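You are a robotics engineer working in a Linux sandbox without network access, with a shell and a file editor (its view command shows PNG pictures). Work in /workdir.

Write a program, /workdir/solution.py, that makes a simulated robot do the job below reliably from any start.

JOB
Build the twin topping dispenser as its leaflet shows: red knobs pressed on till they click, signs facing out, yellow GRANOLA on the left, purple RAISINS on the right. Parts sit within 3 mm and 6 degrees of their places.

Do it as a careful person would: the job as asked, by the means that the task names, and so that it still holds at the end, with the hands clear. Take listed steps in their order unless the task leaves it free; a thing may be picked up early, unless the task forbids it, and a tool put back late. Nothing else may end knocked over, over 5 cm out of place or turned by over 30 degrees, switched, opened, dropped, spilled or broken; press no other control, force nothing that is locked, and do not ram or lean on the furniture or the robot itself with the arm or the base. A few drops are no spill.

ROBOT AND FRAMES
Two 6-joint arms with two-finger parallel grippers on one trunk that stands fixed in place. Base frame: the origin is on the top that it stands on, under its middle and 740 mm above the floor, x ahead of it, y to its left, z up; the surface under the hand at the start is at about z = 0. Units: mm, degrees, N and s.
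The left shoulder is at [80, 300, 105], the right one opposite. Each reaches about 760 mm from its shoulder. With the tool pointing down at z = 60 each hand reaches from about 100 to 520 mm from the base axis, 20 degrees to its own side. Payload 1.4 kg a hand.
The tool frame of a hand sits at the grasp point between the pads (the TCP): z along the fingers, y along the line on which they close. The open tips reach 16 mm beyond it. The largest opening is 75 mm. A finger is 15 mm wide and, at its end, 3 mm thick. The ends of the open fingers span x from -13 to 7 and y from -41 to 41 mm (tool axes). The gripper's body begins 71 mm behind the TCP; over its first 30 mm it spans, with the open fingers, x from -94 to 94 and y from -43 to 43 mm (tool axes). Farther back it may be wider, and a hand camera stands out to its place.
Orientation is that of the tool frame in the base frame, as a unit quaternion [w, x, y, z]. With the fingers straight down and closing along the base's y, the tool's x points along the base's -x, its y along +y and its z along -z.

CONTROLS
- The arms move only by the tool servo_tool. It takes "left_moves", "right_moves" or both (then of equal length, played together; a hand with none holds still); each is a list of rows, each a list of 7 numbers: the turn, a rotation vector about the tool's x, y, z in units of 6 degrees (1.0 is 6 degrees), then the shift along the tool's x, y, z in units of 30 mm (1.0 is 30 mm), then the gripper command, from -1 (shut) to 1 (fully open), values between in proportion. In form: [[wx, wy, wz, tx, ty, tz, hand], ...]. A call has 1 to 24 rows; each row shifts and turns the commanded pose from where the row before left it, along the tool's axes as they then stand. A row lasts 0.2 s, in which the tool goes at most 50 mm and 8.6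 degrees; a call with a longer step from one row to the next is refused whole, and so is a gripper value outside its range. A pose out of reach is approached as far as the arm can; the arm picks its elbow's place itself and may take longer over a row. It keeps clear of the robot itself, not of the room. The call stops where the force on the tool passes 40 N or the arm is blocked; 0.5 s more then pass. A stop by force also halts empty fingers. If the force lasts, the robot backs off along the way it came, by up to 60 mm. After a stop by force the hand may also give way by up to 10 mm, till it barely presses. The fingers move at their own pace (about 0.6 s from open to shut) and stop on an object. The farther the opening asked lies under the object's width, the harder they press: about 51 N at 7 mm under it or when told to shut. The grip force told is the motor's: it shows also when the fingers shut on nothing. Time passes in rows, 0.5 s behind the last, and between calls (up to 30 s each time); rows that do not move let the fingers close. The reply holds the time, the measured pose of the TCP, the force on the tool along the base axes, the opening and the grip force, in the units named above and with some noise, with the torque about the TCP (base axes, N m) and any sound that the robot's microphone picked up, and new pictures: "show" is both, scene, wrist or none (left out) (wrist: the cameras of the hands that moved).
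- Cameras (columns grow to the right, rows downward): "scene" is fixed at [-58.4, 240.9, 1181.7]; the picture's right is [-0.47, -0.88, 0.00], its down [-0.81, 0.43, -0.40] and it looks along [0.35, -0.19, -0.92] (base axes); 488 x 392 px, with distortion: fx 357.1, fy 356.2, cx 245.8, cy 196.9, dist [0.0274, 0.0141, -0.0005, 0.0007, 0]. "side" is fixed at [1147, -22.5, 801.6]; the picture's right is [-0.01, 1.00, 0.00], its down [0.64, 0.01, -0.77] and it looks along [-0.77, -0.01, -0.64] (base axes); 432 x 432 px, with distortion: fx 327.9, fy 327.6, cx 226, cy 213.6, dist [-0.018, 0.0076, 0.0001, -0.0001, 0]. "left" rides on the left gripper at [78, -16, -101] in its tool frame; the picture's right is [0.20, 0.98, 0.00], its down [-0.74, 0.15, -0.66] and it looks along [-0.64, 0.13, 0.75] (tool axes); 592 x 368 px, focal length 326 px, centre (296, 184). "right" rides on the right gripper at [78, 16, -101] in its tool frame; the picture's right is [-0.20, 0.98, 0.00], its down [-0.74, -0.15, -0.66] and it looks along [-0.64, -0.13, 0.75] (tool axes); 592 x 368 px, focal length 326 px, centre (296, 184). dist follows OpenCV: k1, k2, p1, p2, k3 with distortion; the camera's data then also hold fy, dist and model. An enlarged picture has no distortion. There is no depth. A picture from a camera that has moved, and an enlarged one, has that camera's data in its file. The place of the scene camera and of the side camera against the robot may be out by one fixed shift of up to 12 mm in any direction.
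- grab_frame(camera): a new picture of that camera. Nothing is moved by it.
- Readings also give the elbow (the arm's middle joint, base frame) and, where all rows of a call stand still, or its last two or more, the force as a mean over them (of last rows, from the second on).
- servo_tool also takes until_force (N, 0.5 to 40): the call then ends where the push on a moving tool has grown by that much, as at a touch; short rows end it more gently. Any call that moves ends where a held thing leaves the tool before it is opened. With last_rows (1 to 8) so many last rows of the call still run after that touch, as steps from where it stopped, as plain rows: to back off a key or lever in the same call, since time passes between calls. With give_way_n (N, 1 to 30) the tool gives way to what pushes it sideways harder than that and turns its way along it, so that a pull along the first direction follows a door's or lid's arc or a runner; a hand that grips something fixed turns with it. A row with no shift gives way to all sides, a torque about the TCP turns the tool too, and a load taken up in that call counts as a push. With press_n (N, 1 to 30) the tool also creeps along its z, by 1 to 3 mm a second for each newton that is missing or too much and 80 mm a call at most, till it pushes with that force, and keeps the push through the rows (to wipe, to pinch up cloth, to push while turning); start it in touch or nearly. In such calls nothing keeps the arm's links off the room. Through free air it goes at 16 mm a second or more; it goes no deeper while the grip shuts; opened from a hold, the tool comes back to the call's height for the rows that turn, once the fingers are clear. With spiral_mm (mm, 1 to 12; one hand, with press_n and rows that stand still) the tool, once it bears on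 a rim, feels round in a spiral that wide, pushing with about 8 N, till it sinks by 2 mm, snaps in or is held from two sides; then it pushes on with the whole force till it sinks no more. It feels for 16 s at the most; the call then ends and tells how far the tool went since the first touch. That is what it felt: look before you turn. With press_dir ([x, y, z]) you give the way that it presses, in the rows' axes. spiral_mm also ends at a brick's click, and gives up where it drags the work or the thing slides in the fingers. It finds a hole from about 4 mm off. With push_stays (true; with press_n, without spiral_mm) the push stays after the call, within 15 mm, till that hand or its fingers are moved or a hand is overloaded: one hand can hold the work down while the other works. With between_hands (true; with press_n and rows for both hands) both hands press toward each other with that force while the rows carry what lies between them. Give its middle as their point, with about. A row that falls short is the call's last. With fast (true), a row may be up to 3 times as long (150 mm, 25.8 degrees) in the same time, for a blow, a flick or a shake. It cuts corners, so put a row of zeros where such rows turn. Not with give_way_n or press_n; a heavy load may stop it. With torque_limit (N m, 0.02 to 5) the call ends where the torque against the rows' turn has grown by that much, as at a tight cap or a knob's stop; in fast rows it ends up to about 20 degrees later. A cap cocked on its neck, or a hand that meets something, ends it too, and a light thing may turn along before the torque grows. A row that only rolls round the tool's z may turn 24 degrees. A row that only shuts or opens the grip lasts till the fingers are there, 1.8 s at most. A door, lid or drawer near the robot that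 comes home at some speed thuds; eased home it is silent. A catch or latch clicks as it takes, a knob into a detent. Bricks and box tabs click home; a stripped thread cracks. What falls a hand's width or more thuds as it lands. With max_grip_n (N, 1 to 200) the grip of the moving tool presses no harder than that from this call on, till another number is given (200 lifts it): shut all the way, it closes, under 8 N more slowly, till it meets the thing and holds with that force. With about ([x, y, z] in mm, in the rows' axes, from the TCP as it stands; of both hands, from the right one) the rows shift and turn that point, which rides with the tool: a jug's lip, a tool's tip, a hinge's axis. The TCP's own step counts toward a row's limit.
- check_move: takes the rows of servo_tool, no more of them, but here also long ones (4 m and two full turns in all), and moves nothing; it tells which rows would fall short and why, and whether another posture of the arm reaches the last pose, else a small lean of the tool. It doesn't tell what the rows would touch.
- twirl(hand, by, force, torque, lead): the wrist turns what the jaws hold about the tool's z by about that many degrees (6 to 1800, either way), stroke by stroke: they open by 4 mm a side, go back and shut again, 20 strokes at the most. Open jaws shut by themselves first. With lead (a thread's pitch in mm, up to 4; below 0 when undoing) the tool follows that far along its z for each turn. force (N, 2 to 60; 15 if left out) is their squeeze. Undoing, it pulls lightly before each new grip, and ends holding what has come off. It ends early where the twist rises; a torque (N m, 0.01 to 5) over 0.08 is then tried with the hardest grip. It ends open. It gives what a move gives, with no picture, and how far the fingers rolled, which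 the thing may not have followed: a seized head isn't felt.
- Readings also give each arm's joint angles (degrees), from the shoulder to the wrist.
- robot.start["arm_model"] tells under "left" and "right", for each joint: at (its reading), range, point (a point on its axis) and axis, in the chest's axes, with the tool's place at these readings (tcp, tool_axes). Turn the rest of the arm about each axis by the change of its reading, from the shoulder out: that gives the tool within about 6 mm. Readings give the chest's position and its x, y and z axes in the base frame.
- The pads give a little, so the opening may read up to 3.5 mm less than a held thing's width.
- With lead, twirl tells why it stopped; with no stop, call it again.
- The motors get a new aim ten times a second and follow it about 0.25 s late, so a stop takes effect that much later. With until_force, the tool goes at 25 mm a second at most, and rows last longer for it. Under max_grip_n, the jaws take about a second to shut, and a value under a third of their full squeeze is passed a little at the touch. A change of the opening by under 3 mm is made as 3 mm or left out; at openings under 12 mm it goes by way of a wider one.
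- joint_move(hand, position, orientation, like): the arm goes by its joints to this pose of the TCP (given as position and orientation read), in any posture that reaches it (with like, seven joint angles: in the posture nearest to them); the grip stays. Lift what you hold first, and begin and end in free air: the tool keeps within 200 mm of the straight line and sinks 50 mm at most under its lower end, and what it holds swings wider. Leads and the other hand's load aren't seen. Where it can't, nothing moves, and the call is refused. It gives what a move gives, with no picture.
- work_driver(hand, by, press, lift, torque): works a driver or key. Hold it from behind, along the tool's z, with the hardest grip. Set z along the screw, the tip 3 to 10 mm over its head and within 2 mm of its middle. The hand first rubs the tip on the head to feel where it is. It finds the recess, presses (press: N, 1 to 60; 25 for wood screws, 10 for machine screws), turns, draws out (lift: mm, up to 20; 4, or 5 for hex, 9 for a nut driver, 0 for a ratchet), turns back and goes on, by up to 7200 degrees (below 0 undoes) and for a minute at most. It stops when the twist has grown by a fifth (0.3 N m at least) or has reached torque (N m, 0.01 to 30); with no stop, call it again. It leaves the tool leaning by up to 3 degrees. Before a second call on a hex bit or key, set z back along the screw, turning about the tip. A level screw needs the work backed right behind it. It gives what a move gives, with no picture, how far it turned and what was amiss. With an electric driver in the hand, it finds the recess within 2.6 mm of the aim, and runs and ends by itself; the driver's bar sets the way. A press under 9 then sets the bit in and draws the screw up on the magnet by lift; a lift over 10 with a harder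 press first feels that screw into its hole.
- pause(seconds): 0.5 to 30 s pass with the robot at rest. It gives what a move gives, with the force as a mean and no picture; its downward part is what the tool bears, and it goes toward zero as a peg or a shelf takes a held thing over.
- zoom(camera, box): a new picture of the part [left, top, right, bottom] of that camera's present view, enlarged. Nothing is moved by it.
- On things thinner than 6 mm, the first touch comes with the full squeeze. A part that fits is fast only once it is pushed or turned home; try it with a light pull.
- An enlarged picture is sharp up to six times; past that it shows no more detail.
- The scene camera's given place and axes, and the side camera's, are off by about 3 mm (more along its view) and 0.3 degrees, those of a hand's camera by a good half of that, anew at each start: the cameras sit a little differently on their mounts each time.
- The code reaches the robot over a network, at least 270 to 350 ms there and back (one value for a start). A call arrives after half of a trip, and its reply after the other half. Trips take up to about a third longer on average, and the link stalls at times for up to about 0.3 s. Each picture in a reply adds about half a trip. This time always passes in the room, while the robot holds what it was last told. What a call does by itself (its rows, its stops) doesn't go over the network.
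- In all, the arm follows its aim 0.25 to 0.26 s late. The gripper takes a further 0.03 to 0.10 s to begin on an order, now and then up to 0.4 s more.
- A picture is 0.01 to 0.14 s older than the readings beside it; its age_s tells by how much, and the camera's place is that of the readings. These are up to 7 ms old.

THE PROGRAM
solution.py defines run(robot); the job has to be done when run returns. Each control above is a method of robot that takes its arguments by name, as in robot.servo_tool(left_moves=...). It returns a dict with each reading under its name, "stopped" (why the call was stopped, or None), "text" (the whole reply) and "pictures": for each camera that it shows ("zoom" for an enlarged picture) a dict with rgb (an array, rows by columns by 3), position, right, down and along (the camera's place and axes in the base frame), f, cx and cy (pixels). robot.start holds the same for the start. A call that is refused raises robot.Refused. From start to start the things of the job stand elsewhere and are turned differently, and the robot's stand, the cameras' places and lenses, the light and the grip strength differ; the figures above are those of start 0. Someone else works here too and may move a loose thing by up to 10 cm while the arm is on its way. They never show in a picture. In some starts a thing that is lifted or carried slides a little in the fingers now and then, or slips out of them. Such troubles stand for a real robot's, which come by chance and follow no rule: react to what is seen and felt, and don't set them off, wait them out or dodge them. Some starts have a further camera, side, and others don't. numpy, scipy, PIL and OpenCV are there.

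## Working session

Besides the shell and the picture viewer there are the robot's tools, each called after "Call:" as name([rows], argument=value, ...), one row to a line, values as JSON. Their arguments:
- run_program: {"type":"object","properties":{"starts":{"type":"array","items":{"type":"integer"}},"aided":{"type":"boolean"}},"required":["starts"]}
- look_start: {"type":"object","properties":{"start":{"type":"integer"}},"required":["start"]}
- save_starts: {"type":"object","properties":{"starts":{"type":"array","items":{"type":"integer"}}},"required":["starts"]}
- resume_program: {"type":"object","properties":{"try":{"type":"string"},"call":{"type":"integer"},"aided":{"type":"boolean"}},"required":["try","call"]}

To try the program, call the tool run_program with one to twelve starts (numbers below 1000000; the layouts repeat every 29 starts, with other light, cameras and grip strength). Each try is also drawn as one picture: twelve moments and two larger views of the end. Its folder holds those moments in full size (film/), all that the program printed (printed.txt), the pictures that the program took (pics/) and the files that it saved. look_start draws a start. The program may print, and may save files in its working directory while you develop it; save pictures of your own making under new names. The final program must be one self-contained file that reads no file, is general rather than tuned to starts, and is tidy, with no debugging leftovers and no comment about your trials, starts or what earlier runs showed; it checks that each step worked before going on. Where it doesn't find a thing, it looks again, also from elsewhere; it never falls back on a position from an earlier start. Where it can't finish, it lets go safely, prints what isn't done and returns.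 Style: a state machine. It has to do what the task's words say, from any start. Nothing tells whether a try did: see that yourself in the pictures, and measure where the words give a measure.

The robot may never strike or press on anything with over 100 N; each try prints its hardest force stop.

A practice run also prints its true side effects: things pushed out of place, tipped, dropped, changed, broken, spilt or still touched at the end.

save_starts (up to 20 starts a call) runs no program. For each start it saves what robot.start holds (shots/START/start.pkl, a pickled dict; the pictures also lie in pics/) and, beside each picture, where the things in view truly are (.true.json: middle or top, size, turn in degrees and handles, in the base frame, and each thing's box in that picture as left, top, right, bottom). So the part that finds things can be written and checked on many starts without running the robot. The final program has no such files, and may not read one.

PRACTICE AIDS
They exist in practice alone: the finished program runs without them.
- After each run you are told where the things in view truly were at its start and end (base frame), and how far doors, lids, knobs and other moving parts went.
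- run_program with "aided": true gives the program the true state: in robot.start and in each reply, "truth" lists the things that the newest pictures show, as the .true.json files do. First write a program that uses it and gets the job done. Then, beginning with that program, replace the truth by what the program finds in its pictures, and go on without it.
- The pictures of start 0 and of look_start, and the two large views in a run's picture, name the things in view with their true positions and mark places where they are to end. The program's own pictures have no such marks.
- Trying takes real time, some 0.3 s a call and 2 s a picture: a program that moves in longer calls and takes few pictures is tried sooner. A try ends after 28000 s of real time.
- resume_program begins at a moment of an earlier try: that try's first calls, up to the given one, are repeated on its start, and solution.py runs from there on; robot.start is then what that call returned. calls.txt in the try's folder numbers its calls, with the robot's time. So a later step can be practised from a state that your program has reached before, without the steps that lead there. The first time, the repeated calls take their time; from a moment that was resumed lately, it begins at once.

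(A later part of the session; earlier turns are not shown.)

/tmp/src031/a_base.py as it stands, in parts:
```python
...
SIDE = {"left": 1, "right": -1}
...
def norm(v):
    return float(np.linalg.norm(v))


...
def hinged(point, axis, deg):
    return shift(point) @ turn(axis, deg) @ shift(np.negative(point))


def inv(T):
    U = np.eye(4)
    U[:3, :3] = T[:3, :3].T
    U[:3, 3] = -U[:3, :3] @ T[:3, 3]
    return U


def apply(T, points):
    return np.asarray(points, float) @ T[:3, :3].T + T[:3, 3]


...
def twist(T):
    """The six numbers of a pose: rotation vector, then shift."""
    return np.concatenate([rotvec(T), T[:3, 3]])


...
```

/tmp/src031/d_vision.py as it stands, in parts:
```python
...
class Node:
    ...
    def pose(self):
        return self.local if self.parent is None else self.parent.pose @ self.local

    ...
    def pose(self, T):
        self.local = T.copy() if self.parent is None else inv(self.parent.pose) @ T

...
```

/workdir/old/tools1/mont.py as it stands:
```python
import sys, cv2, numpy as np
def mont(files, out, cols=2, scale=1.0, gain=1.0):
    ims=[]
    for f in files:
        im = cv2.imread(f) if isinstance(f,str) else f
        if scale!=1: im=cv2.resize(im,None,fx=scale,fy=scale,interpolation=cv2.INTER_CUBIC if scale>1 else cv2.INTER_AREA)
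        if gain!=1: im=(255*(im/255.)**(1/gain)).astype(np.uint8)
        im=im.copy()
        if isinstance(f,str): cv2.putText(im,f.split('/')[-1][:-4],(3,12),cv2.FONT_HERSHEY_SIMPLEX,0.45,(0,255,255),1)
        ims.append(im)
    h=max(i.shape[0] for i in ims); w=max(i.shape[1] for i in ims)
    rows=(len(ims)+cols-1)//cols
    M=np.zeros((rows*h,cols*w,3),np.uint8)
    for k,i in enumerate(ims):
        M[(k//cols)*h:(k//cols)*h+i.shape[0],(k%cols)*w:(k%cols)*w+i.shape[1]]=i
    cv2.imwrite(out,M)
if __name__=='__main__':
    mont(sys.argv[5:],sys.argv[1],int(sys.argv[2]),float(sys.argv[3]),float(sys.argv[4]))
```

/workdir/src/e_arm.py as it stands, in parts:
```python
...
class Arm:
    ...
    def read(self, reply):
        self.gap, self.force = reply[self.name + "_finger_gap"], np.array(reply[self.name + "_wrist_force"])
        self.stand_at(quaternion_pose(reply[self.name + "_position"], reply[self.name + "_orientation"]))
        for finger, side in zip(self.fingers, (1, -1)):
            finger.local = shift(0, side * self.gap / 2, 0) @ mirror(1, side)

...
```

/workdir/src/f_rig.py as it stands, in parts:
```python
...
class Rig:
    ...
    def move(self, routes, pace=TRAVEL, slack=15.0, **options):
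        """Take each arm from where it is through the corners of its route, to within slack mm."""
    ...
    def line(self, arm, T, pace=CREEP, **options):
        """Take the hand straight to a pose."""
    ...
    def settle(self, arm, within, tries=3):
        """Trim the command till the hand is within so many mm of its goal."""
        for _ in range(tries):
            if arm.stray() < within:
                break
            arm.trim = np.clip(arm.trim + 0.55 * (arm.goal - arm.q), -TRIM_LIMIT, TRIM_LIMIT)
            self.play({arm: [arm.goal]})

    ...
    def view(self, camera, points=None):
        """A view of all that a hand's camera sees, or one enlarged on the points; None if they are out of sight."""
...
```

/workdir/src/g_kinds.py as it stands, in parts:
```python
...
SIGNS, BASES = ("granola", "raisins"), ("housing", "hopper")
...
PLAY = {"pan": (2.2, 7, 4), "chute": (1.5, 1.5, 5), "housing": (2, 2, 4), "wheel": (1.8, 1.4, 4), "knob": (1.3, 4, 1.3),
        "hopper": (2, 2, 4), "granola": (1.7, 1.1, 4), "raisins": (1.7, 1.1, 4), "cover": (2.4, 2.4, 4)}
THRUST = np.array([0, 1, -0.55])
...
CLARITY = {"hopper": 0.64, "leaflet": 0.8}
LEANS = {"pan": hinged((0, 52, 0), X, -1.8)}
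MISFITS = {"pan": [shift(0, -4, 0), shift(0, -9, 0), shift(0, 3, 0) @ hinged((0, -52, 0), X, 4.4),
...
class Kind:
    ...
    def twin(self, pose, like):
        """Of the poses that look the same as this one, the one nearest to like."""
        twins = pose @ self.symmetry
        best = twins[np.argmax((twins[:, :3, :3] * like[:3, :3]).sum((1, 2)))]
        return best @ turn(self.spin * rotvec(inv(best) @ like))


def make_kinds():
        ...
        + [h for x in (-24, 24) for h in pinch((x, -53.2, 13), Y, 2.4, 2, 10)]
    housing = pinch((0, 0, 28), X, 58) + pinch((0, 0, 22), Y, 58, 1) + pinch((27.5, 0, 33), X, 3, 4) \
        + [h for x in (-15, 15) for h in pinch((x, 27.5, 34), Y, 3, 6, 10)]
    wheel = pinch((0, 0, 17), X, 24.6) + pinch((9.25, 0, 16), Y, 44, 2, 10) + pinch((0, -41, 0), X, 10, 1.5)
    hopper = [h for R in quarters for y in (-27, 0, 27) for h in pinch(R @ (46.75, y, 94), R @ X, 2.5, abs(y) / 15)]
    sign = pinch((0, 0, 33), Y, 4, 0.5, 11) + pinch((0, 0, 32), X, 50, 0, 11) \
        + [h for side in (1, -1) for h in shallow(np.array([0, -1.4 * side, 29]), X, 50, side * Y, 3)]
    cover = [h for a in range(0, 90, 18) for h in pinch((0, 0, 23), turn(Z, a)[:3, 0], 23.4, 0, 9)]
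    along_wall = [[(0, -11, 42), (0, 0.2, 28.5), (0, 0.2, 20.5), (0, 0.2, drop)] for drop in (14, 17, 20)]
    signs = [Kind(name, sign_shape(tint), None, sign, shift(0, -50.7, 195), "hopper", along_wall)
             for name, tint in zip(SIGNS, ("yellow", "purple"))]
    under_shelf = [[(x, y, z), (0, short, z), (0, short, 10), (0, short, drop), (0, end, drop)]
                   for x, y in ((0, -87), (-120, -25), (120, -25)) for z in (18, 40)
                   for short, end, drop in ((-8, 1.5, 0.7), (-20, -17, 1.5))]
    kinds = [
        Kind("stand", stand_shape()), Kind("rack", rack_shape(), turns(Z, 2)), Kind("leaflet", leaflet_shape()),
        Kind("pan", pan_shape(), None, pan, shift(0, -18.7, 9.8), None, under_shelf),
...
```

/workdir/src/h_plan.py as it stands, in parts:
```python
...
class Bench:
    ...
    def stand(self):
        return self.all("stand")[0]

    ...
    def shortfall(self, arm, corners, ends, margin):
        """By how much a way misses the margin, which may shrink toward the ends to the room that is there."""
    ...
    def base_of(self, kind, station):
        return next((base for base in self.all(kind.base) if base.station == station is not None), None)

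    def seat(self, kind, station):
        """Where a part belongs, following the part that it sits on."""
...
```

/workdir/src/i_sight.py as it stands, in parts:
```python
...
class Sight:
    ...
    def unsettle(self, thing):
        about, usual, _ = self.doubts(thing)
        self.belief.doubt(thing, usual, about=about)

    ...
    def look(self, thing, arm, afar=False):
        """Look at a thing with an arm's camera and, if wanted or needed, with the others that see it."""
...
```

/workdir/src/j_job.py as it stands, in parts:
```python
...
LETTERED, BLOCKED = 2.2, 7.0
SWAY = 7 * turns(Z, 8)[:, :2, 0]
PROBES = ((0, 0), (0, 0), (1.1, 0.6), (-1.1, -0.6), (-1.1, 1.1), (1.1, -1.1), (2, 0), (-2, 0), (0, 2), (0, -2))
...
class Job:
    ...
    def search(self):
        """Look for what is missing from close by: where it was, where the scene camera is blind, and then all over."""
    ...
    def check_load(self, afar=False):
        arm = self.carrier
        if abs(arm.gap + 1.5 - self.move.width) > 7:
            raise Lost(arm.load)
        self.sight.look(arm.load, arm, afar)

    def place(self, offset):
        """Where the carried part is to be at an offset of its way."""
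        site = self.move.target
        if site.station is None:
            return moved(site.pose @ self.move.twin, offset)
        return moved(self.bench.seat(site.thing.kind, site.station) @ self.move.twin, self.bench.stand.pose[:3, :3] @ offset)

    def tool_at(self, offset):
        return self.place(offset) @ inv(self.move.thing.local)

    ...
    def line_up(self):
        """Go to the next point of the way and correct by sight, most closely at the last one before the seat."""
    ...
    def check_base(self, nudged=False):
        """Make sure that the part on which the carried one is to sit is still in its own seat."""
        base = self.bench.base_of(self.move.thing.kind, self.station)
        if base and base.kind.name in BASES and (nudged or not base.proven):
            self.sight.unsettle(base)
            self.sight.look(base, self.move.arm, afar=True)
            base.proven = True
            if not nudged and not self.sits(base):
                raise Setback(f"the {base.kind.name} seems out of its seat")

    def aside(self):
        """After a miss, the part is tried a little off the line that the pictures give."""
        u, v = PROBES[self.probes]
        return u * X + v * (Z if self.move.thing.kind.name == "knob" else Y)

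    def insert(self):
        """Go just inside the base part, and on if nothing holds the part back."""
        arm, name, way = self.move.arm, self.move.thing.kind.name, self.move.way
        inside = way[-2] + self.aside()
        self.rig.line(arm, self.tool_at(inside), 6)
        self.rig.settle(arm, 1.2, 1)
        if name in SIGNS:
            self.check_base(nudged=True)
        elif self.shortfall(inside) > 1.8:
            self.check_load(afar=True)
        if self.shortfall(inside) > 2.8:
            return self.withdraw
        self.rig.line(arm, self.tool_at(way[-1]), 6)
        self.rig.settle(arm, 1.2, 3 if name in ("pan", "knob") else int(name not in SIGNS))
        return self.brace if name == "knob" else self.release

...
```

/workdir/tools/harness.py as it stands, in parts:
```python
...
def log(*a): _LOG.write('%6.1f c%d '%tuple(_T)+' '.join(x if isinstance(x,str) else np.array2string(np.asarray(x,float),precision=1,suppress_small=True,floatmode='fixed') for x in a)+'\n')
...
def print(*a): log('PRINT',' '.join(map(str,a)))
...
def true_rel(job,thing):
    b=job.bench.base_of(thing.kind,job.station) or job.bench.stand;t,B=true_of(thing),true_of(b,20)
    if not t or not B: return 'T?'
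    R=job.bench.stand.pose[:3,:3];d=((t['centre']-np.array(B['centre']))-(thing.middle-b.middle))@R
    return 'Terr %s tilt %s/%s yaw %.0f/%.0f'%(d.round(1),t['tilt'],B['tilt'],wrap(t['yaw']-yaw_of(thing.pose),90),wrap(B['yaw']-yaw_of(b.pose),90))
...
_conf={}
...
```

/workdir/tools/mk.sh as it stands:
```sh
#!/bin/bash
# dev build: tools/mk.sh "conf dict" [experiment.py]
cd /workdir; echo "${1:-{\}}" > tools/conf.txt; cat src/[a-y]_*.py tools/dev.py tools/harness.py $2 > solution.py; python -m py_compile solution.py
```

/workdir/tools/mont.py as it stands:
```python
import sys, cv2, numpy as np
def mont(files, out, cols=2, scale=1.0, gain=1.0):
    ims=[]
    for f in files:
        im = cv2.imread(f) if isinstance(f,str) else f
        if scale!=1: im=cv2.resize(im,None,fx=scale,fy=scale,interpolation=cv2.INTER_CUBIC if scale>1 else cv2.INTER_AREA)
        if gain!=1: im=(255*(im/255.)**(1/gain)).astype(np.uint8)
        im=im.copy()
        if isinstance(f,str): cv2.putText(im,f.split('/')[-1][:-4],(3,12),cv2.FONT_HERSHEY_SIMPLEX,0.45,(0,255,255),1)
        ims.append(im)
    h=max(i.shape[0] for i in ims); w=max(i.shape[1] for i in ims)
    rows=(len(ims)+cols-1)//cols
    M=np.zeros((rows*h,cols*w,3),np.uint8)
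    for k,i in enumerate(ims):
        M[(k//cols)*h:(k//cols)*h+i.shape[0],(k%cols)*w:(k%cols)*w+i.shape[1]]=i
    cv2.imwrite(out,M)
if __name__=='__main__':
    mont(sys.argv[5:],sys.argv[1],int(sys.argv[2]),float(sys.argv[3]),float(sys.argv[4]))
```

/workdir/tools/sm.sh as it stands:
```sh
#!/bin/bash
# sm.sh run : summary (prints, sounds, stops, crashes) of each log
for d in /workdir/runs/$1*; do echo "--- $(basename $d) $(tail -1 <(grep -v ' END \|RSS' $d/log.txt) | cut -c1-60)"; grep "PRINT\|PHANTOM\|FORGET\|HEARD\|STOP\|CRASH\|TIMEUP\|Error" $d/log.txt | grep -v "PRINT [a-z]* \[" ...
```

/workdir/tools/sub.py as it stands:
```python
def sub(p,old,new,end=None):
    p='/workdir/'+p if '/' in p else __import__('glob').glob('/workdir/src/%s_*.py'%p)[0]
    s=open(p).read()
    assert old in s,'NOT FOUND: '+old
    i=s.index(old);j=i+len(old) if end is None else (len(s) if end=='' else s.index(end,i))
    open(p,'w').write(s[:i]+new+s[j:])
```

```bash
cd /workdir; grep "EXP\|LETTER" runs/032_start36/log.txt | cut -c1-230 | sed 's/  */ /g'; tools/sm.sh 032 22
```

```text
 403.7 c254 LETTER (np.float64(1.0), None) yaw 85 true -95.0
 416.1 c260 LETTER (np.float64(1.0), None) yaw 85 true -95.0
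 428.5 c264 LETTER (np.float64(1.0), np.float32(14.954771)) yaw 85 true -95.0
 432.4 c267 LETTER (np.float64(-1.0), np.float32(20.099707)) yaw -95 true -95.0
 604.6 c394 EXP hold [ -0.5 135.2 -0.4 -10.5 -0.1 38.9] w 4 [ 0.0 0.2 20.0]
 618.9 c415 EXP IN lean 0 [0.0 0.2] e0 [-0.4 0.0 -0.1] Terr [-0.3 0.3 9.4] tilt 1/0 yaw 0/0 short 0.3/1.4 e1 [-0.9 -0.6 1.4] Terr [0. 1. 8.] tilt 1/0 yaw 0/0
 659.1 c460 EXP IN lean 0 [0.0 1.2] e0 [-0.5 -1.2 -0.9] Terr [-0.3 0.6 9.3] tilt 0/0 yaw 0/0 short -1.1/-0.6 e1 [-0.3 -1.3 -0.6] Terr [-0.5 0.6 8.8] tilt 1/0 yaw 0/0
 681.3 c484 EXP OUT lean 0 [0.0 2.2] e0 [ 0.9 -0.3 0.8] Terr [-0.4 0.6 9.6] tilt 0/0 yaw 0/0 short 8.9/9.9 e1 [4.3 0.5 9.9] Terr [-0.3 -0.3 8.8] tilt 2/1 yaw 1/0
 708.5 c514 EXP IN lean 0 [ 0.0 -0.8] e0 [-0.4 -0.3 -0.5] Terr [-0.7 -0.3 9.8] tilt 1/0 yaw 0/0 short -0.8/-0.4 e1 [-0.5 -1.0 -0.4] Terr [-0.5 0.3 8.6] tilt 1/0 yaw 0/0
 725.4 c532 EXP IN lean 0 [ 0.0 -1.8] e0 [-0.9 -0.3 -1.5] Terr [-0.2 -0.4 9.7] tilt 1/0 yaw 1/0 short -0.4/0.4 e1 [-0.3 -1.5 0.4] Terr [ 0.1 -0.3 8.8] tilt 1/0 yaw 0/0
 752.1 c562 EXP IN lean 0 [1.3 1.2] e0 [-1.4 -0.5 -0.4] Terr [ 0.1 -0.4 9.6] tilt 1/0 yaw 1/-0 short -0.1/1.0 e1 [-1.2 -0.8 1.0] Terr [0.6 0.9 8.5] tilt 1/0 yaw 1/0
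 788.7 c603 EXP IN lean 0 [-1.3 1.2] e0 [-0.7 -0.6 0.2] Terr [ 0.4 -0.1 9.1] tilt 1/0 yaw 0/0 short -0.3/-0.4 e1 [-0.6 -1.4 -0.4] Terr [ 0. -0.3 8.6] tilt 1/0 yaw 1/-0
 811.4 c627 EXP IN lean 0 [2.6 1.2] e0 [-0.5 0.4 1.1] Terr [ 0.3 -0.4 9.3] tilt 0/0 yaw 1/-0 short 0.8/1.3 e1 [-1.0 -0.6 1.3] Terr [ 0.6 -0.5 9. ] tilt 0/0 yaw 1/-0
 839.3 c659 EXP IN lean 0 [-2.6 1.2] e0 [-0.7 -0.9 -0.6] Terr [ 0.2 -0.7 9. ] tilt 1/0 yaw 1/-0 short -0.0/0.2 e1 [-0.5 -0.7 0.2] Terr [0.2 0.1 9.1] tilt 1/0 yaw 1/-0
 853.4 c674 EXP IN lean 6 [0.0 0.2] e0 [-0.8 -0.3 -0.2] Terr [0.6 0.1 8.7] tilt 5/0 yaw 1/-0 short 0.6/0.4 e1 [-1.0 -0.3 0.4] Terr [0.8 0.2 8.1] tilt 6/0 yaw -0/-0
 883.3 c707 EXP IN lean 6 [0.0 1.4] e0 [-0.7 -0.6 -0.1] Terr [0.7 0.4 8.7] tilt 6/0 yaw -0/-0 short -0.9/-0.9 e1 [-0.9 -0.9 -0.9] Terr [-0.1 0.7 8.3] tilt 6/0 yaw -0/-0
 914.3 c743 EXP IN lean 6 [0.0 2.6] e0 [-0.7 -0.8 -0.2] Terr [ 0.1 -0.6 8.8] tilt 5/1 yaw 0/0 short -0.3/-1.0 e1 [ 0.2 -1.7 -1.0] Terr [0.5 0.1 9.4] tilt 5/1 yaw 1/1
 945.1 c777 EXP OUT lean 6 [1.3 1.6] e0 [0.7 0.3 0.7] Terr [0. 1. 9.5] tilt 6/0 yaw -0/1 short 8.6/10.4 e1 [ 0.4 -0.0 10.4] Terr [ 0.4 -0.3 8.6] tilt 6/1 yaw 0/0
 981.1 c816 EXP OUT lean 6 [-1.3 1.6] e0 [ 0.8 -0.5 1.3] Terr [0.7 0.2 9.2] tilt 6/0 yaw 0/-1 short 9.3/10.1 e1 [ 2.0 -0.2 10.1] Terr [0.5 0.1 8.6] tilt 6/0 yaw 0/0
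1017.6 c857 EXP IN lean 6 [2.6 1.6] e0 [-1.2 -1.0 -1.0] Terr [ 0.8 -0.6 8.5] tilt 6/0 yaw 1/0 short -0.6/-0.9 e1 [-0.8 -1.2 -0.9] Terr [ 0.3 -0.4 8.5] tilt 6/0 yaw 1/0
1044.5 c886 EXP IN lean 6 [-2.6 1.6] e0 [-1.1 -0.7 0.0] Terr [-0.4 -0.2 8.5] tilt 6/0 yaw 0/0 short 0.0/0.2 e1 [-0.6 -1.1 0.2] Terr [-0.1 1.1 8.3] tilt 6/0 yaw 0/-0
1196.2 c1023 EXP hold [ 0.1 137.1 -0.4 -10.2 -0.0 35.7] w 5 [ 0.0 0.2 20.0]
--- 032_start33 1340.6 c709    mv r n17 lag [-0.3 -0.0 -0.0  2.1  0.1  2.3] 
 173 housing 1: [ 0.7 1.0 0.4 -0.5 0.7 -1.8] TRUE [ 0.1 0.6 -10.4] yaw 1 tilt 0| 213 housing 0: [ 0.3 -1.2 -0.8 0.7 -1.1 0.7] TRUE [ 0.9 -1.5 -10.4] yaw 0 tilt 0| 258 line_up: the housing seems out of its seat| 296 housing 0: [ 0.4 0.1 -0.1 0.3 -1.0 -9.7] TRUE [ 0.9 -1.5 -10.4] yaw 0 tilt 0| 330 housing 0: [ 1.4 0.6 0.1 -0.1 -0.3 -1.9] TRUE [ -0. -1.6 -10.4] yaw 0 tilt 0| 376 hopper 1: [ 0.2 -0.4 -1.7 -0.2 -0.7 1.3] TRUE [ 0.5 -0.5 -10.6] yaw -1 tilt 0| 417 hopper 1: [ 0.2 0.5 -1.2 -2.2 -0.9 2.3] TRUE [ 0.5 -0.5 -10.6] yaw -1 tilt 0| 467 hopper 1: [ 0.0 0.1 0.2 -0.5 0.5 -1.5] TRUE [ 0.4 0.5 -10.6] yaw 0 tilt 0| 471 housing 0: [ 0.8 0.4 0.1 -0.8 -0.7 -6.1] TRUE [ -0. -1.6 -10.4] yaw 0 tilt 0| 475 hopper 1: [ 0.5 1.1 0.2 -2.8 0.7 -1.7] TRUE [ 0.4 0.5 -10.6] yaw 0 tilt 0| 509 housing 0: [-0.2 1.5 -0.3 -0.4 0.8 -2.2] TRUE [ -0.1 -0.6 -10.4] yaw 0 tilt 0| 532 line_up: the housing seems out of its seat| 580 housing 1: [-3.1 -3.2 0.2 -1.4 -1.3 34.3] TRUE ?| 583 housing 0: [ 0.2 0.4 -0.3 -0.5 0.4 -6.0] TRUE [ -0.1 -0.6 -10.4] yaw 0 tilt 0| 601 grasp: the fingers shut to 0.0 mm| 663 housing 0: [-0.1 0.3 -0.3 0.2 -0.4 0.4] TRUE [ 0.9 -1.5 -10.4] yaw 0 tilt 0| 671 approach: the housing isn't where it was| 671 FORGET housing [ 341.9 -368.3 156.0]| 690 ADD housing [445.4 176.3 29.0] 0.94 PHANTOM?| 757 approach: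 the housing isn't where it was| 757 FORGET housing [443.2 181.3 29.0]| 775 ADD housing [445.4 176.3 29.0] 0.93 PHANTOM?|
--- 032_start36 
 165 housing 1: [-0.4 0.9 -0.2 0.1 -0.1 -1.7] TRUE [ 0.5 -0.1 -10.4] yaw 0 tilt 0| 222 housing 0: [-0.3 -1.2 -0.0 -0.3 -0.7 0.7] TRUE [ -0.5 0.1 -10.4] yaw 0 tilt 0| 226 housing 1: [-1.0 -0.6 -0.6 0.3 -0.4 -0.6] TRUE [ 0.5 -0.1 -10.4] yaw 0 tilt 0| 284 hopper 1: [-0.5 -0.1 -0.2 -0.4 -0.4 -6.6] TRUE [ 1.1 0.7 -10.6] yaw 0 tilt 0| 343 hopper 1: [ 0.2 0.5 -0.3 -1.0 0.5 1.1] TRUE [ -0. -0.2 -10.6] yaw -1 tilt 0| 392 hopper 0: [ 0.1 0.7 -0.8 -0.0 -0.1 -0.8] TRUE [ 0. -0.1 -10.6] yaw -1 tilt 0| 478 line_up: the hopper seems out of its seat| 519 hopper 0: [-0.2 2.7 -0.2 -2.9 -0.9 -3.3] TRUE [ 1. -0.2 -10.6] yaw 0 tilt 0| 564 hopper 0: [ 0.0 0.4 -0.9 -0.6 -0.1 -0.5] TRUE [ 0. -0.1 -10.6] yaw -1 tilt 0|1093 granola 0: [ 0.3 0.2 1.3 -1.3 0.2 -1.3] TRUE [ -0.5 1.4 -10. ] yaw -1 tilt 0|1098 hopper 0: [ 0.3 0.4 0.2 0.2 0.4 -3.0] TRUE [ 0.3 1.9 -10.6] yaw -1 tilt 0|1135 hopper 0: [-0.1 -0.9 0.4 1.5 0.2 0.5] TRUE [ 1.3 1.8 -10.6] yaw 0 tilt 0|1196 CRASH Traceback (most recent call last):|AttributeError: 'NoneType' object has no attribute 'rgb'|
--- 032_start38 1507.1 c1054 TIMEUP
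 199 housing 1: [-1.0 -0.6 0.4 -0.3 -0.4 -2.5] TRUE [ 0.1 -0.5 -10.4] yaw 0 tilt 0| 265 housing 0: [ 2.5 0.4 -0.0 0.1 1.2 -3.6] TRUE [ -0.1 -0.5 -10.4] yaw 0 tilt 0| 271 housing 1: [-0.9 -0.5 0.1 0.1 -0.1 -3.4] TRUE [ 0.1 -0.5 -10.4] yaw 0 tilt 0| 313 housing 1: [-0.6 -0.6 -0.1 -0.4 0.1 -2.0] TRUE [ 0.1 -0.5 -10.4] yaw 0 tilt 0| 356 housing 0: [-0.1 -0.5 -0.1 -0.5 -0.7 -4.1] TRUE [ -0.1 -0.5 -10.4] yaw 0 tilt 0| 360 housing 1: [ 0.0 -0.1 0.0 -0.4 0.1 -10.2] TRUE [ 0.1 -0.5 -10.4] yaw 0 tilt 0| 406 housing 1: [ 0.3 -1.4 0.0 0.1 0.5 -1.9] TRUE [ 0.1 0.5 -10.4] yaw 0 tilt 0| 440 housing 0: [-0.5 -0.8 0.2 -0.4 0.7 1.7] TRUE [ -0.1 0.5 -10.4] yaw 0 tilt 0| 447 housing 1: [ 1.7 -0.7 -0.0 0.4 1.3 -4.5] TRUE [ 0.1 0.5 -10.4] yaw 0 tilt 0| 482 housing 1: [ 0.4 -1.0 -0.6 -0.3 0.0 1.0] TRUE [ 0.1 -0.5 -10.4] yaw -1 tilt 0| 487 housing 0: [ 0.1 -0.9 0.1 -0.2 0.8 0.7] TRUE [ -0.1 0.5 -10.4] yaw 0 tilt 0| 616 hopper 0: [ 1.5 0.9 -1.0 0.5 0.9 1.0] TRUE [ 0.1 0.4 -10.6] yaw 0 tilt 0| 685 hopper 0: [ 1.4 -0.2 -0.6 2.0 1.9 -4.1] TRUE [ 0.1 0.4 -10.6] yaw 0 tilt 0| 740 line_up: the housing seems out of its seat| 788 housing 0: [-1.0 -4.3 -0.1 2.0 -0.1 -4.8] TRUE [ 0.9 0.6 -10.4] yaw 0 tilt 0| 795 housing 1: [-0.1 -1.9 -1.3 0.2 -0.1 1.9] TRUE [ 0.1 -0.5 -10.4] yaw -1 tilt 0| 844 housing 0: [ 0.3 1.3 -0.1 -0.8 0.4 1.2] TRUE [ -0.1 0.5 -10.4] yaw 0 tilt 0| 852 housing 1: [-0.3 -1.8 -0.9 0.4 -0.3 3.1] TRUE [ 0.1 -0.5 -10.4] yaw -1 tilt 0| 857 housing 0: [ 0.7 0.5 -0.2 -0.6 0.6 1.0] TRUE [ -0.1 0.5 -10.4] yaw 0 tilt 0| 873 housing 0: [ 0.9 0.2 -0.3 -0.8 0.8 0.1] TRUE [ -0.1 0.5 -10.4] yaw 0 tilt 0| 920 housing 1: [ 0.7 -0.9 -0.6 -0.2 0.4 -2.4] TRUE [ 0.1 0.5 -10.4] yaw 0 tilt 0| 924 housing 0: [ 1.4 -2.2 0.0 0.2 1.1 -0.7] TRUE [ -0.1 0.5 -10.4] yaw 0 tilt 0|
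--- 032_start46 1504.3 c943 TIMEUP
 187 housing 0: [ 0.0 0.7 -0.1 -0.6 0.9 -0.3] TRUE [ 0.9 0.6 -10.4] yaw 0 tilt 0| 200 approach: the housing isn't where it was| 200 FORGET housing [378.8 165.6 20.0]| 313 housing 1: [ 0.3 -0.1 -0.1 -0.7 -0.2 -1.0] TRUE [ 0.1 0.5 -10.4] yaw 0 tilt 0| 418 hopper 1: [ 0.7 0.3 -0.5 1.3 0.0 -2.8] TRUE [ 0.2 1.4 -10.6] yaw 1 tilt 0| 485 hopper 1: [ 0.8 0.2 -3.4 2.3 0.3 -4.2] TRUE [ 1.3 0.4 -10.6] yaw -1 tilt 0| 494 housing 1: [-0.0 0.3 -0.6 -0.2 1.8 -3.2] TRUE [ 1.1 0.5 -10.4] yaw 0 tilt 0| 494 the housing may not sit well, and no hand gets at it| 562 hopper 1: [ 0.2 0.3 -1.1 -1.2 1.7 -4.9] TRUE [ -0.8 1.3 -10.6] yaw 0 tilt 0| 637 hopper 1: [ 0.1 0.1 -0.3 -0.2 0.6 -3.8] TRUE [ 0.2 1.4 -10.6] yaw 1 tilt 0| 642 confirm: the cover isn't where it was| 642 FORGET cover [491.6 182.6 15.4]| 744 hopper 1: [ 0.2 0.3 -0.4 -1.5 1.4 -4.7] TRUE [ -0.8 1.3 -10.6] yaw 1 tilt 0| 816 hopper 1: [ 0.1 -0.1 -0.0 0.4 0.9 -3.5] TRUE [ 0.2 1.4 -10.6] yaw 2 tilt 0| 821 confirm: the cover isn't where it was| 821 FORGET cover [491.4 182.9 15.5]| 919 hopper 1: [ 0.1 -0.1 -1.0 0.0 0.8 -3.2] TRUE [ -0.8 1.3 -10.6] yaw 1 tilt 0| 970 hopper 1: [ 0.1 -0.1 -0.4 -0.5 0.5 -3.1] TRUE [ -0.8 1.3 -10.6] yaw 1 tilt 0| 975 confirm: the cover isn't where it was| 975 FORGET cover [491.5 182.7 15.5]|1080 hopper 1: [ 0.1 -0.1 -0.3 0.3 0.4 -2.6] TRUE [ 0.2 2.4 -10.6] yaw 1 tilt 0|1140 hopper 1: [ 0.1 -0.1 -0.0 0.5 0.3 -2.9] TRUE [ 0.2 2.4 -10.6] yaw 1 tilt 0|
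--- 032_start49 1491.9 c1103    mv r n25 lag [ 0.3  0.1 -0.1  0.7 -2.3 -2.8]
 153 housing 0: [ 0.0 -0.3 -0.1 0.6 -0.7 -1.2] TRUE [ 0.9 -0.7 -10.4] yaw 0 tilt 0| 194 housing 1: [ 0.0 0.9 -0.2 0.2 0.5 -0.4] TRUE [ 0.1 0.7 -10.4] yaw 0 tilt 0| 199 housing 0: [ 0.3 3.6 -0.0 -0.6 -0.7 -1.4] TRUE [ 0.9 -0.7 -10.4] yaw 0 tilt 0| 263 hopper 1: [-1.8 0.2 -0.1 -2.2 -2.8 -7.9] TRUE [ -1.1 -0.4 -10.6] yaw 0 tilt 0| 315 hopper 1: [ 0.9 0.1 -0.5 -3.4 -0.1 0.8] TRUE [ -0.1 -0.4 -10.6] yaw 0 tilt 0| 321 housing 1: [ 0.0 1.4 0.1 1.1 0.9 -1.3] TRUE [ 0.1 0.7 -10.4] yaw 0 tilt 0| 325 housing 0: [ 0.4 3.9 -0.2 -0.7 -0.6 -2.0] TRUE [ 0.9 -0.7 -10.4] yaw 0 tilt 0| 387 hopper 1: [-1.2 6.1 -0.2 -8.1 -3.5 -3.9] TRUE [ -1.1 -1.4 -10.6] yaw 0 tilt 0| 392 housing 0: [ 0.6 4.2 -0.7 -0.2 -0.6 -5.6] TRUE [ 0.9 -0.7 -10.4] yaw 0 tilt 0| 435 housing 0: [ 0.2 -0.4 0.5 1.0 -0.4 -1.5] TRUE [ -0.1 -0.7 -10.4] yaw 1 tilt 0| 487 hopper 1: [ 0.4 0.3 -0.5 -2.3 0.2 -0.8] TRUE [ -0.1 -0.4 -10.6] yaw 0 tilt 0| 569 hopper 0: [ 0.1 1.9 -1.2 -1.4 0.5 -0.8] TRUE [ -0.2 0.2 -10.6] yaw -1 tilt 0| 573 hopper 1: [ 0.3 0.0 -0.6 -2.1 -0.1 -1.1] TRUE [ -0.1 -0.4 -10.6] yaw 0 tilt 0| 577 hopper 0: [ 0.4 2.0 -1.2 -0.8 0.4 -4.7] TRUE [ -0.2 0.2 -10.6] yaw -1 tilt 0| 581 hopper 1: [ 0.2 0.0 -0.7 -1.8 -0.0 -1.1] TRUE [ -0.1 -0.4 -10.6] yaw 0 tilt 0| 618 hopper 0: [-9.6 -1.1 1.4 1.7 -8.5 -1.1] TRUE [ -0.2 -0.8 -10.6] yaw 1 tilt 0| 622 hopper 1: [ 0.3 -0.9 -0.9 -0.2 0.4 -1.7] TRUE [ -0.1 -0.4 -10.6] yaw 0 tilt 0| 729 line_up: the housing seems out of its seat| 777 housing 0: [ 0.4 0.0 -0.7 -1.1 0.7 -4.1] TRUE [ -0. 0.3 -10.4] yaw -1 tilt 0| 782 hopper 1: [-0.1 -0.0 0.4 -0.7 0.2 -6.1] TRUE [ -0.1 -0.4 -10.6] yaw 0 tilt 0| 787 housing 1: [ 0.4 -2.6 -0.4 -2.7 -0.7 2.1] TRUE [ 0. -0.3 -10.4] yaw 1 tilt 0| 837 housing 0: [ 0.2 0.3 -0.1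 -0.3 0.5 -1.6] TRUE [ -0. 0.3 -10.4] yaw 0 tilt 0|
--- 032_start54 1061.9 c557    mv r n17 lag [-0.4  0.3  0.4  0.4  0.3  0.6] 
 9 ADD pan [ 336.2 -365.5 10.8] 1.23 PHANTOM?| 164 housing 0: [ 0.1 -0.1 0.4 -0.4 -0.1 -0.0] TRUE [ 0. 0. -10.4] yaw 1 tilt 0| 218 housing 1: [ 0.1 1.1 -0.1 -0.1 -0.2 -0.4] TRUE [ 1. -1. -10.4] yaw 0 tilt 0| 277 hopper 0: [-0.2 1.5 -0.5 0.4 -0.9 -2.9] TRUE [ 1. -1.1 -10.6] yaw 0 tilt 0| 299 line_up: the housing seems out of its seat| 344 housing 0: [ 0.9 2.1 0.5 -1.7 0.4 19.1] TRUE [ 1. -1. -10.4] yaw 0 tilt 0| 362 grasp: the fingers shut to 0.0 mm| 407 grasp: the fingers shut to 0.0 mm| 450 grasp: the fingers shut to 0.0 mm| 493 grasp: the fingers shut to 0.0 mm| 519 approach: the housing isn't where it was| 519 FORGET housing [322.4 126.7 155.9]| 529 ADD housing [256.6 770.5 29.0] 1.05 PHANTOM?| 541 confirm: the housing isn't where it was| 541 FORGET housing [259.7 760.5 20.0]| 574 ADD housing [ 115.0 -615.5 20.0] 0.80 PHANTOM?| 613 approach: the housing isn't where it was| 613 FORGET housing [ 110.1 -607.1 29.0]| 637 ADD housing [256.7 770.6 29.0] 1.05 PHANTOM?| 649 confirm: the housing isn't where it was| 649 FORGET housing [267.2 740.0 29.0]| 709 ADD housing [ 31.7 -741.8 20.0] 0.90 PHANTOM?|
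```

```bash
cd /workdir; cat > /tmp/j.py <<'E'
import re,glob,sys,numpy as np,collections
D=collections.defaultdict(list)
for r in sys.argv[1:]:
  for f in glob.glob('/workdir/runs/%s*/log.txt'%r):
    for l in open(f):
        m=re.search(r'PRINT (\w+) \d: \[([^\]]*)\] TRUE \[([^\]]*)\] yaw (\S+) tilt (\S+)',l)
        if m: D[m[1]].append((np.array(m[2].split(),float),np.array(m[3].split(),float),float(m[4]),float(m[5]),f.split('/')[3],l.split()[0]))
for k,v in D.items():
    e=np.array([a[0] for a in v]);t=np.array([a[1] for a in v])
    print(k,len(v),'est rms',np.sqrt((e**2).mean(0)).round(1),'true mean',t.mean(0).round(1),'sd',t.std(0).round(1),'max',np.abs(t).max(0).round(1))
    for a in v:
        if np.linalg.norm(a[0][3:])>2.2 or np.linalg.norm(a[0][:3])>4 or np.linalg.norm(a[1])>2.6: print('   ',a[4],a[5],a[0],a[1],a[2],a[3])
E
python /tmp/j.py 031; grep -n "insert\|miss \[0.0 0.2\|miss \[ 0.0" runs/031_start33/log.txt | grep -A1 -m6 "granola\|raisins" | cut -c1-200 | head -20
```

```text
pan 16 est rms [0.4 0.3 0.7 0.6 4.4 0.5] true mean [ 0.1 -1.3  0.4] sd [0.8 4.1 0. ] max [ 2.  16.9  0.5]
    031_start33 273.9 [  0.1   0.6  -0.4   0.3 -17.5  -0.8] [  0.2 -16.9   0.4] -1.0 0.0
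chute 14 est rms [0.1 0.1 0.  0.4 0.8 0.3] true mean [ 0.2 -0.1 -0.4] sd [0.7 1.  0. ] max [2.  1.7 0.4]
housing 14 est rms [0.1 0.1 0.2 0.5 0.4 0.3] true mean [ 0.2 -0.2 -0.4] sd [0.4 0.6 0. ] max [1.  1.5 0.4]
wheel 13 est rms [0.2 0.  0.4 0.8 0.5 0.3] true mean [ 0.3  0.4 -0.6] sd [0.8 1.  0. ] max [1.9 2.1 0.6]
hopper 8 est rms [2.9 0.1 0.7 0.5 0.5 1.6] true mean [ 0.4  0.6 -0.1] sd [0.8 3.9 1.3] max [ 1.7 10.6  3.4]
    031_start33 1840.8 [-8.3  0.2  1.9  0.9 -0.6  4.6] [ 1.7 10.6  3.4] 2.0 8.0
raisins 2 est rms [0.7 0.3 0.9 0.5 0.3 2.8] true mean [-0.8 -0.6  0. ] sd [0. 0. 0.] max [0.8 0.6 0. ]
    031_start49 1334.4 [-0.9 -0.4 -0.8  0.5 -0.4  4. ] [-0.8 -0.6  0. ] -1.0 0.0
granola 3 est rms [0.7 0.1 0.2 1.1 0.6 0.1] true mean [-0.5 -1.3  0. ] sd [1.5 0.9 0. ] max [1.8 1.9 0. ]
cover 2 est rms [0.5 0.1 0.2 0.7 0.4 0.2] true mean [-0.6 -1.  -1.1] sd [0.4 0.3 0. ] max [1.  1.3 1.1]
895:1309.1 c837 == insert granola right st 0  cost 2.1 w 50 [  0.0 -11.0  42.0] [ 0.0  0.2 20.0] cpu 194
961:1391.7 c901   miss [ 0.0  0.2 28.5] 1.04 [-0.0 -0.3 -0.7  1.0 -0.8  0.9]
--
965:1394.4 c905 == insert raisins right st 1  cost 2.0 w 50 [  0.0 -11.0  42.0] [ 0.0  0.2 20.0] cpu 200
977:1407.1 c920   miss [ 0.0  0.2 28.5] 0.47 [ 0.4 -0.1  0.2 -0.8 -0.3  1.1]
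978:1407.1 c920 == insert raisins right st 1  cost 2.0 w 50 [  0.0 -11.0  42.0] [ 0.0  0.2 20.0] cpu 202
994:1422.3 c939 == insert raisins right st 1  cost 2.0 w 50 [  0.0 -11.0  42.0] [ 0.0  0.2 20.0] cpu 204
1011:1438.5 c959 == insert raisins right st 1  cost 2.0 w 50 [  0.0 -11.0  42.0] [ 0.0  0.2 20.0] cpu 206
1032:1458.1 c983 == insert raisins right st 1  cost 2.0 w 50 [  0.0 -11.0  42.0] [ 0.0  0.2 20.0] cpu 209
1050:1476.0 c1004 == insert raisins right st 1  cost 2.0 w 50 [  0.0 -11.0  42.0] [ 0.0  0.2 20.0] cpu 211
```

```bash
cd /workdir; cat > /tmp/e2.py <<'E'
exec(open('/workdir/tools/sub.py').read())
sub('j','''        inside = way[-2] + self.aside()
        self.rig.line(arm, self.tool_at(inside), 6)
''','''        inside = way[-2] + self.aside()
        if name in SIGNS:
            inside = inside + WALLWARD
            self.rig.line(arm, self.tool_at(inside + way[-3] - way[-2]), 6)
        self.rig.line(arm, self.tool_at(inside), 6)
''')
sub('j','''        """Go just inside the base part, and on if nothing holds the part back."""''','''        """Go just inside the base part, and on if nothing holds the part back. A sign slides down the hopper's wall."""''')
sub('j','''SWAY = 7''','''WALLWARD = 2.6 * Y
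SWAY = 7''')
sub('j','''        return u * X + v * (Z if self.move.thing.kind.name == "knob" else Y)''','''        name = self.move.thing.kind.name
        return u * (1.6 if name in SIGNS else 1) * X + v * (Z if name == "knob" else 0.5 * Y if name in SIGNS else Y)''')
sub('j','''            self.sight.unsettle(base)
            self.sight.look(base, self.move.arm, afar=True)
''','''            base.pose = base.kind.twin(self.bench.seat(base.kind, base.station), base.pose)
            self.sight.unsettle(base)
            self.sight.look(base, self.move.arm, afar=True)
''')
sub('g','''LEANS = {"pan": hinged((0, 52, 0), X, -1.8)}''','''LEANS = {"pan": hinged((0, 52, 0), X, -1.8), **dict.fromkeys(SIGNS, hinged((0, 2, 0), X, 4))}''')
sub('g','''[[(0, -11, 42), (0, 0.2, 28.5), (0, 0.2, 20.5), (0, 0.2, drop)]''','''[[(0, -11, 42), (0, -0.2, 29), (0, -0.2, 20.5), (0, 0.6, drop)]''')
sub('g','''"granola": (1.7, 1.1, 4), "raisins": (1.7, 1.1, 4)''','''"granola": (1.6, 2, 4), "raisins": (1.6, 2, 4)''')
E
python /tmp/e2.py; cat > tools/x5.py <<'E'

def experiment(job):
        m=job.move;arm,thing=m.arm,m.thing;twin0,way0=m.twin,m.way
        hop=job.bench.base_of(thing.kind,job.station)
        log('EXP hold',twist(inv(thing.local)),'w %.0f'%m.width,way0[-1])
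        def shot(name,cam,pts):
            v=job.rig.view(cam,apply(hop.pose,np.array(pts,float)))
            if v is not None: cv2.imwrite(name+'.png',v.rgb[...,::-1])
        trials=_conf['trials']
        for k,(lean,dx,dy,bias) in enumerate(trials):
            m.twin=hinged((0,2,0),X,lean)@twin0
            m.way=np.array([(0,-11,42),(dx,dy,29),(dx,dy,20.5),(dx,dy,17)],float);job.stage,job.probes=1,0
            job.check_base(nudged=True)
            try: nxt=job.line_up()
            except Setback as e: log('EXP',str(e));nxt=None
            if nxt==job.withdraw: log('EXP blocked')
            P=job.place(m.way[1]);R=job.bench.stand.pose[:3,:3];e0=(thing.pose-P)[:3,3]@R;t0=true_rel(job,thing)
            if bias: job.rig.line(arm,job.tool_at(m.way[1]+bias*Y),6)
            job.rig.line(arm,job.tool_at(m.way[2]+bias*Y),6);job.rig.settle(arm,1.2,1)
            s1=job.shortfall(m.way[2]);F=arm.force
            job.check_load(afar=True);job.check_base(nudged=True)
            log('EXP','IN ' if job.shortfall(m.way[2])<2.5 else 'OUT','lean %d'%lean,[dx,dy,bias],'e0',e0,t0,'short %.1f/%.1f'%(s1,job.shortfall(m.way[2])),'e1',(thing.pose-job.place(m.way[2]))[:3,3]@R,true_rel(job,thing))
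            if k in _conf.get('shots',()):
                for cam in SIDE:
                    shot('in%d_%s'%(k,cam),cam,[(x,y,z) for x in(-34,34) for y in(-58,-46) for z in(80,125)])
                    for side in(1,-1): shot('in%d_%s%d'%(k,cam,side),cam,[(side*x,y,z) for x in(18,33) for y in(-58,-46) for z in(86,100)])
            arm.trim=.5*arm.trim;job.rig.line(arm,job.tool_at(m.way[1]+2*Z))
E
tools/mk.sh "dict(tmax=600,resume='/workdir/runs/031_start33/job905.pkl',shots=(0,1,2),trials=[(0,0,.2,0),(0,0,.2,0),(4,0,-.2,2.6),(4,0,-.2,2.6),(4,1.8,-.2,2.6),(4,-1.8,-.2,2.6),(4,3,-.2,2.6),(4,-3,-.2,2.6)])" tools/x5.py; ls runs/031_start33/job905.pkl; sed -n 903,908p runs/031_start33/calls.txt | cut -c1-200
```

```text
runs/031_start33/job905.pkl
903 1394.7 s grab_frame
904 1395.3 s zoom
905 1395.7 s zoom
906 1397.8 s servo_tool
907 1398.8 s servo_tool
908 1399.1 s grab_frame
```

Call:
resume_program(try="031_start33", call=905, aided=true)

```text
start 33: the program ran to its end; ended at 1532 s after 171 calls; force stops 0; side effects: td card1 is still touched; picture: runs/033_start33/film.png
truly, at the start (base frame, mm): dispenser stand middle [342.0, -323.0, 54.0], turned -94.0 degrees; catch pan middle [302.0, 66.0, 11.0], turned -61.0 degrees; black chute middle [165.0, -281.0, 19.0], turned -13.0 degrees; wheel housing middle [234.0, -97.0, 20.0], turned -37.0 degrees; paddle wheel middle [492.0, -212.0, 21.0], turned -89.0 degrees; clear hopper middle [534.0, 55.0, 53.0], turned 99.0 degrees; granola sign middle [460.0, -287.0, 22.0], turned -91.0 degrees; hopper cover middle [401.0, -105.0, 16.0], turned -167.0 degrees; catch pan middle [378.0, -700.0, 11.0], turned 115.0 degrees; black chute middle [213.0, -588.0, 19.0], turned 161.0 degrees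; wheel housing middle [337.0, -534.0, 20.0], turned -154.0 degrees; paddle wheel middle [485.0, -410.0, 21.0], turned -90.0 degrees; clear hopper middle [591.0, -628.0, 53.0], turned -178.0 degrees; raisins sign middle [512.0, -288.0, 22.0], turned -91.0 degrees; hopper cover middle [493.0, -509.0, 16.0], turned -178.0 degrees; red knob middle [43.0, -140.0, 15.0], turned -47.0 degrees
truly, at the end (base frame, mm): dispenser stand middle [342.0, -323.0, 54.0], turned -94.0 degrees; catch pan middle [311.0, -386.0, 21.0], turned -94.0 degrees; black chute middle [336.0, -389.0, 76.0], turned 74.0 degrees; wheel housing middle [338.0, -390.0, 115.0], turned -94.0 degrees; paddle wheel middle [328.0, -390.0, 127.0], turned -93.0 degrees; clear hopper middle [335.0, -390.0, 180.0], turned -94.0 degrees; granola sign middle [294.0, -255.0, 213.0], turned -93.0 degrees; hopper cover middle [401.0, -105.0, 16.0], turned -167.0 degrees; catch pan middle [319.0, -256.0, 21.0], turned -93.0 degrees; black chute middle [345.0, -256.0, 76.0], turned -136.0 degrees; wheel housing middle [345.0, -258.0, 115.0], turned -93.0 degrees; paddle wheel middle [334.0, -256.0, 127.0], turned -94.0 degrees; clear hopper middle [341.0, -257.0, 180.0], turned -93.0 degrees; raisins sign middle [288.0, -384.0, 240.0], turned -94.0 degrees; hopper cover middle [493.0, -509.0, 16.0], turned -178.0 degrees; red knob middle [291.0, -254.0, 126.0], turned 88.0 degrees
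placed 13 cpu 22 calls 1076
```

```bash
cd /workdir; grep "EXP" runs/033_start33/log.txt | cut -c1-230 | sed 's/  */ /g'; ls runs/033_start33/*.png; cd runs/033_start33; python /workdir/tools/mont.py /workdir/v/a.png 3 0.8 1.3 in0_*.png
```

```text
1395.7 c905 EXP hold [-102.9 98.6 43.5 0.6 -10.9 39.0] w 50 [ 0.0 0.2 20.0]
1405.7 c922 EXP OUT lean 0 [0.0 0.2 0.0] e0 [ 0.4 -0.4 0.2] Terr [-0.2 -3. 0.3] tilt 2/0 yaw 3/-0 short 3.6/4.4 e1 [0.4 1.4 4.4] Terr [-0.1 -2.6 0.7] tilt 2/0 yaw 3/-0
1425.2 c950 EXP OUT lean 0 [0.0 0.2 0.0] e0 [-0.0 -0.1 0.6] Terr [-0.8 -2.5 0.9] tilt 1/0 yaw 3/-0 short 3.5/4.3 e1 [0.1 1.7 4.3] Terr [-0.7 -3. 0.8] tilt 2/0 yaw 3/-0
1444.1 c975 EXP OUT lean 4 [ 0.0 -0.2 2.6] e0 [-0.8 -0.1 1.5] Terr [-0.7 -3.7 0.2] tilt 5/0 yaw 2/-0 short 2.0/4.7 e1 [-0.3 2.3 4.7] Terr [-0.3 -3. 0.5] tilt 6/0 yaw 2/-0
1461.2 c999 EXP OUT lean 4 [ 0.0 -0.2 2.6] e0 [-0.4 0.0 0.0] Terr [-0.2 -2.9 0.7] tilt 5/0 yaw 2/-0 short 2.9/4.7 e1 [0.1 2.2 4.7] Terr [-0.7 -2.8 0.6] tilt 6/0 yaw 2/-0
1476.9 c1018 EXP OUT lean 4 [ 1.8 -0.2 2.6] e0 [-0.2 -0.1 0.5] Terr [-0.8 -3.8 1.2] tilt 4/0 yaw 1/0 short 3.0/4.6 e1 [-0.3 2.4 4.6] Terr [-0.9 -2.9 0.7] tilt 5/0 yaw 1/0
1492.7 c1037 EXP OUT lean 4 [-1.8 -0.2 2.6] e0 [-0.4 -0.2 0.1] Terr [-1.2 -4. 0.5] tilt 4/0 yaw 0/0 short 2.0/4.6 e1 [0.3 0.1 4.6] Terr [-1. -3.4 0.6] tilt 5/0 yaw -0/0
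1509.6 c1056 EXP OUT lean 4 [ 3.0 -0.2 2.6] e0 [ 0.1 -0.6 0.4] Terr [-0.4 -1. -0.6] tilt 12/0 yaw -0/0 short 2.5/4.9 e1 [-0.5 1.1 4.9] Terr [-0.3 0.5 0.1] tilt 13/1 yaw -0/-0
1526.5 c1075 EXP OUT lean 4 [-3.0 -0.2 2.6] e0 [-0.8 0.1 -1.3] Terr [-0.5 -0.2 -0. ] tilt 4/0 yaw 0/-1 short 3.9/5.5 e1 [-0.2 0.8 5.5] Terr [0. 0.2 0.4] tilt 5/1 yaw -0/-1
runs/033_start33/film.png
runs/033_start33/in0_left-1.png
runs/033_start33/in0_left.png
runs/033_start33/in0_left1.png
runs/033_start33/in0_right-1.png
runs/033_start33/in0_right.png
runs/033_start33/in0_right1.png
runs/033_start33/in1_left-1.png
runs/033_start33/in1_left.png
runs/033_start33/in1_left1.png
runs/033_start33/in1_right-1.png
runs/033_start33/in1_right.png
runs/033_start33/in1_right1.png
runs/033_start33/in2_left-1.png
runs/033_start33/in2_left.png
runs/033_start33/in2_left1.png
runs/033_start33/in2_right-1.png
runs/033_start33/in2_right.png
runs/033_start33/in2_right1.png
```

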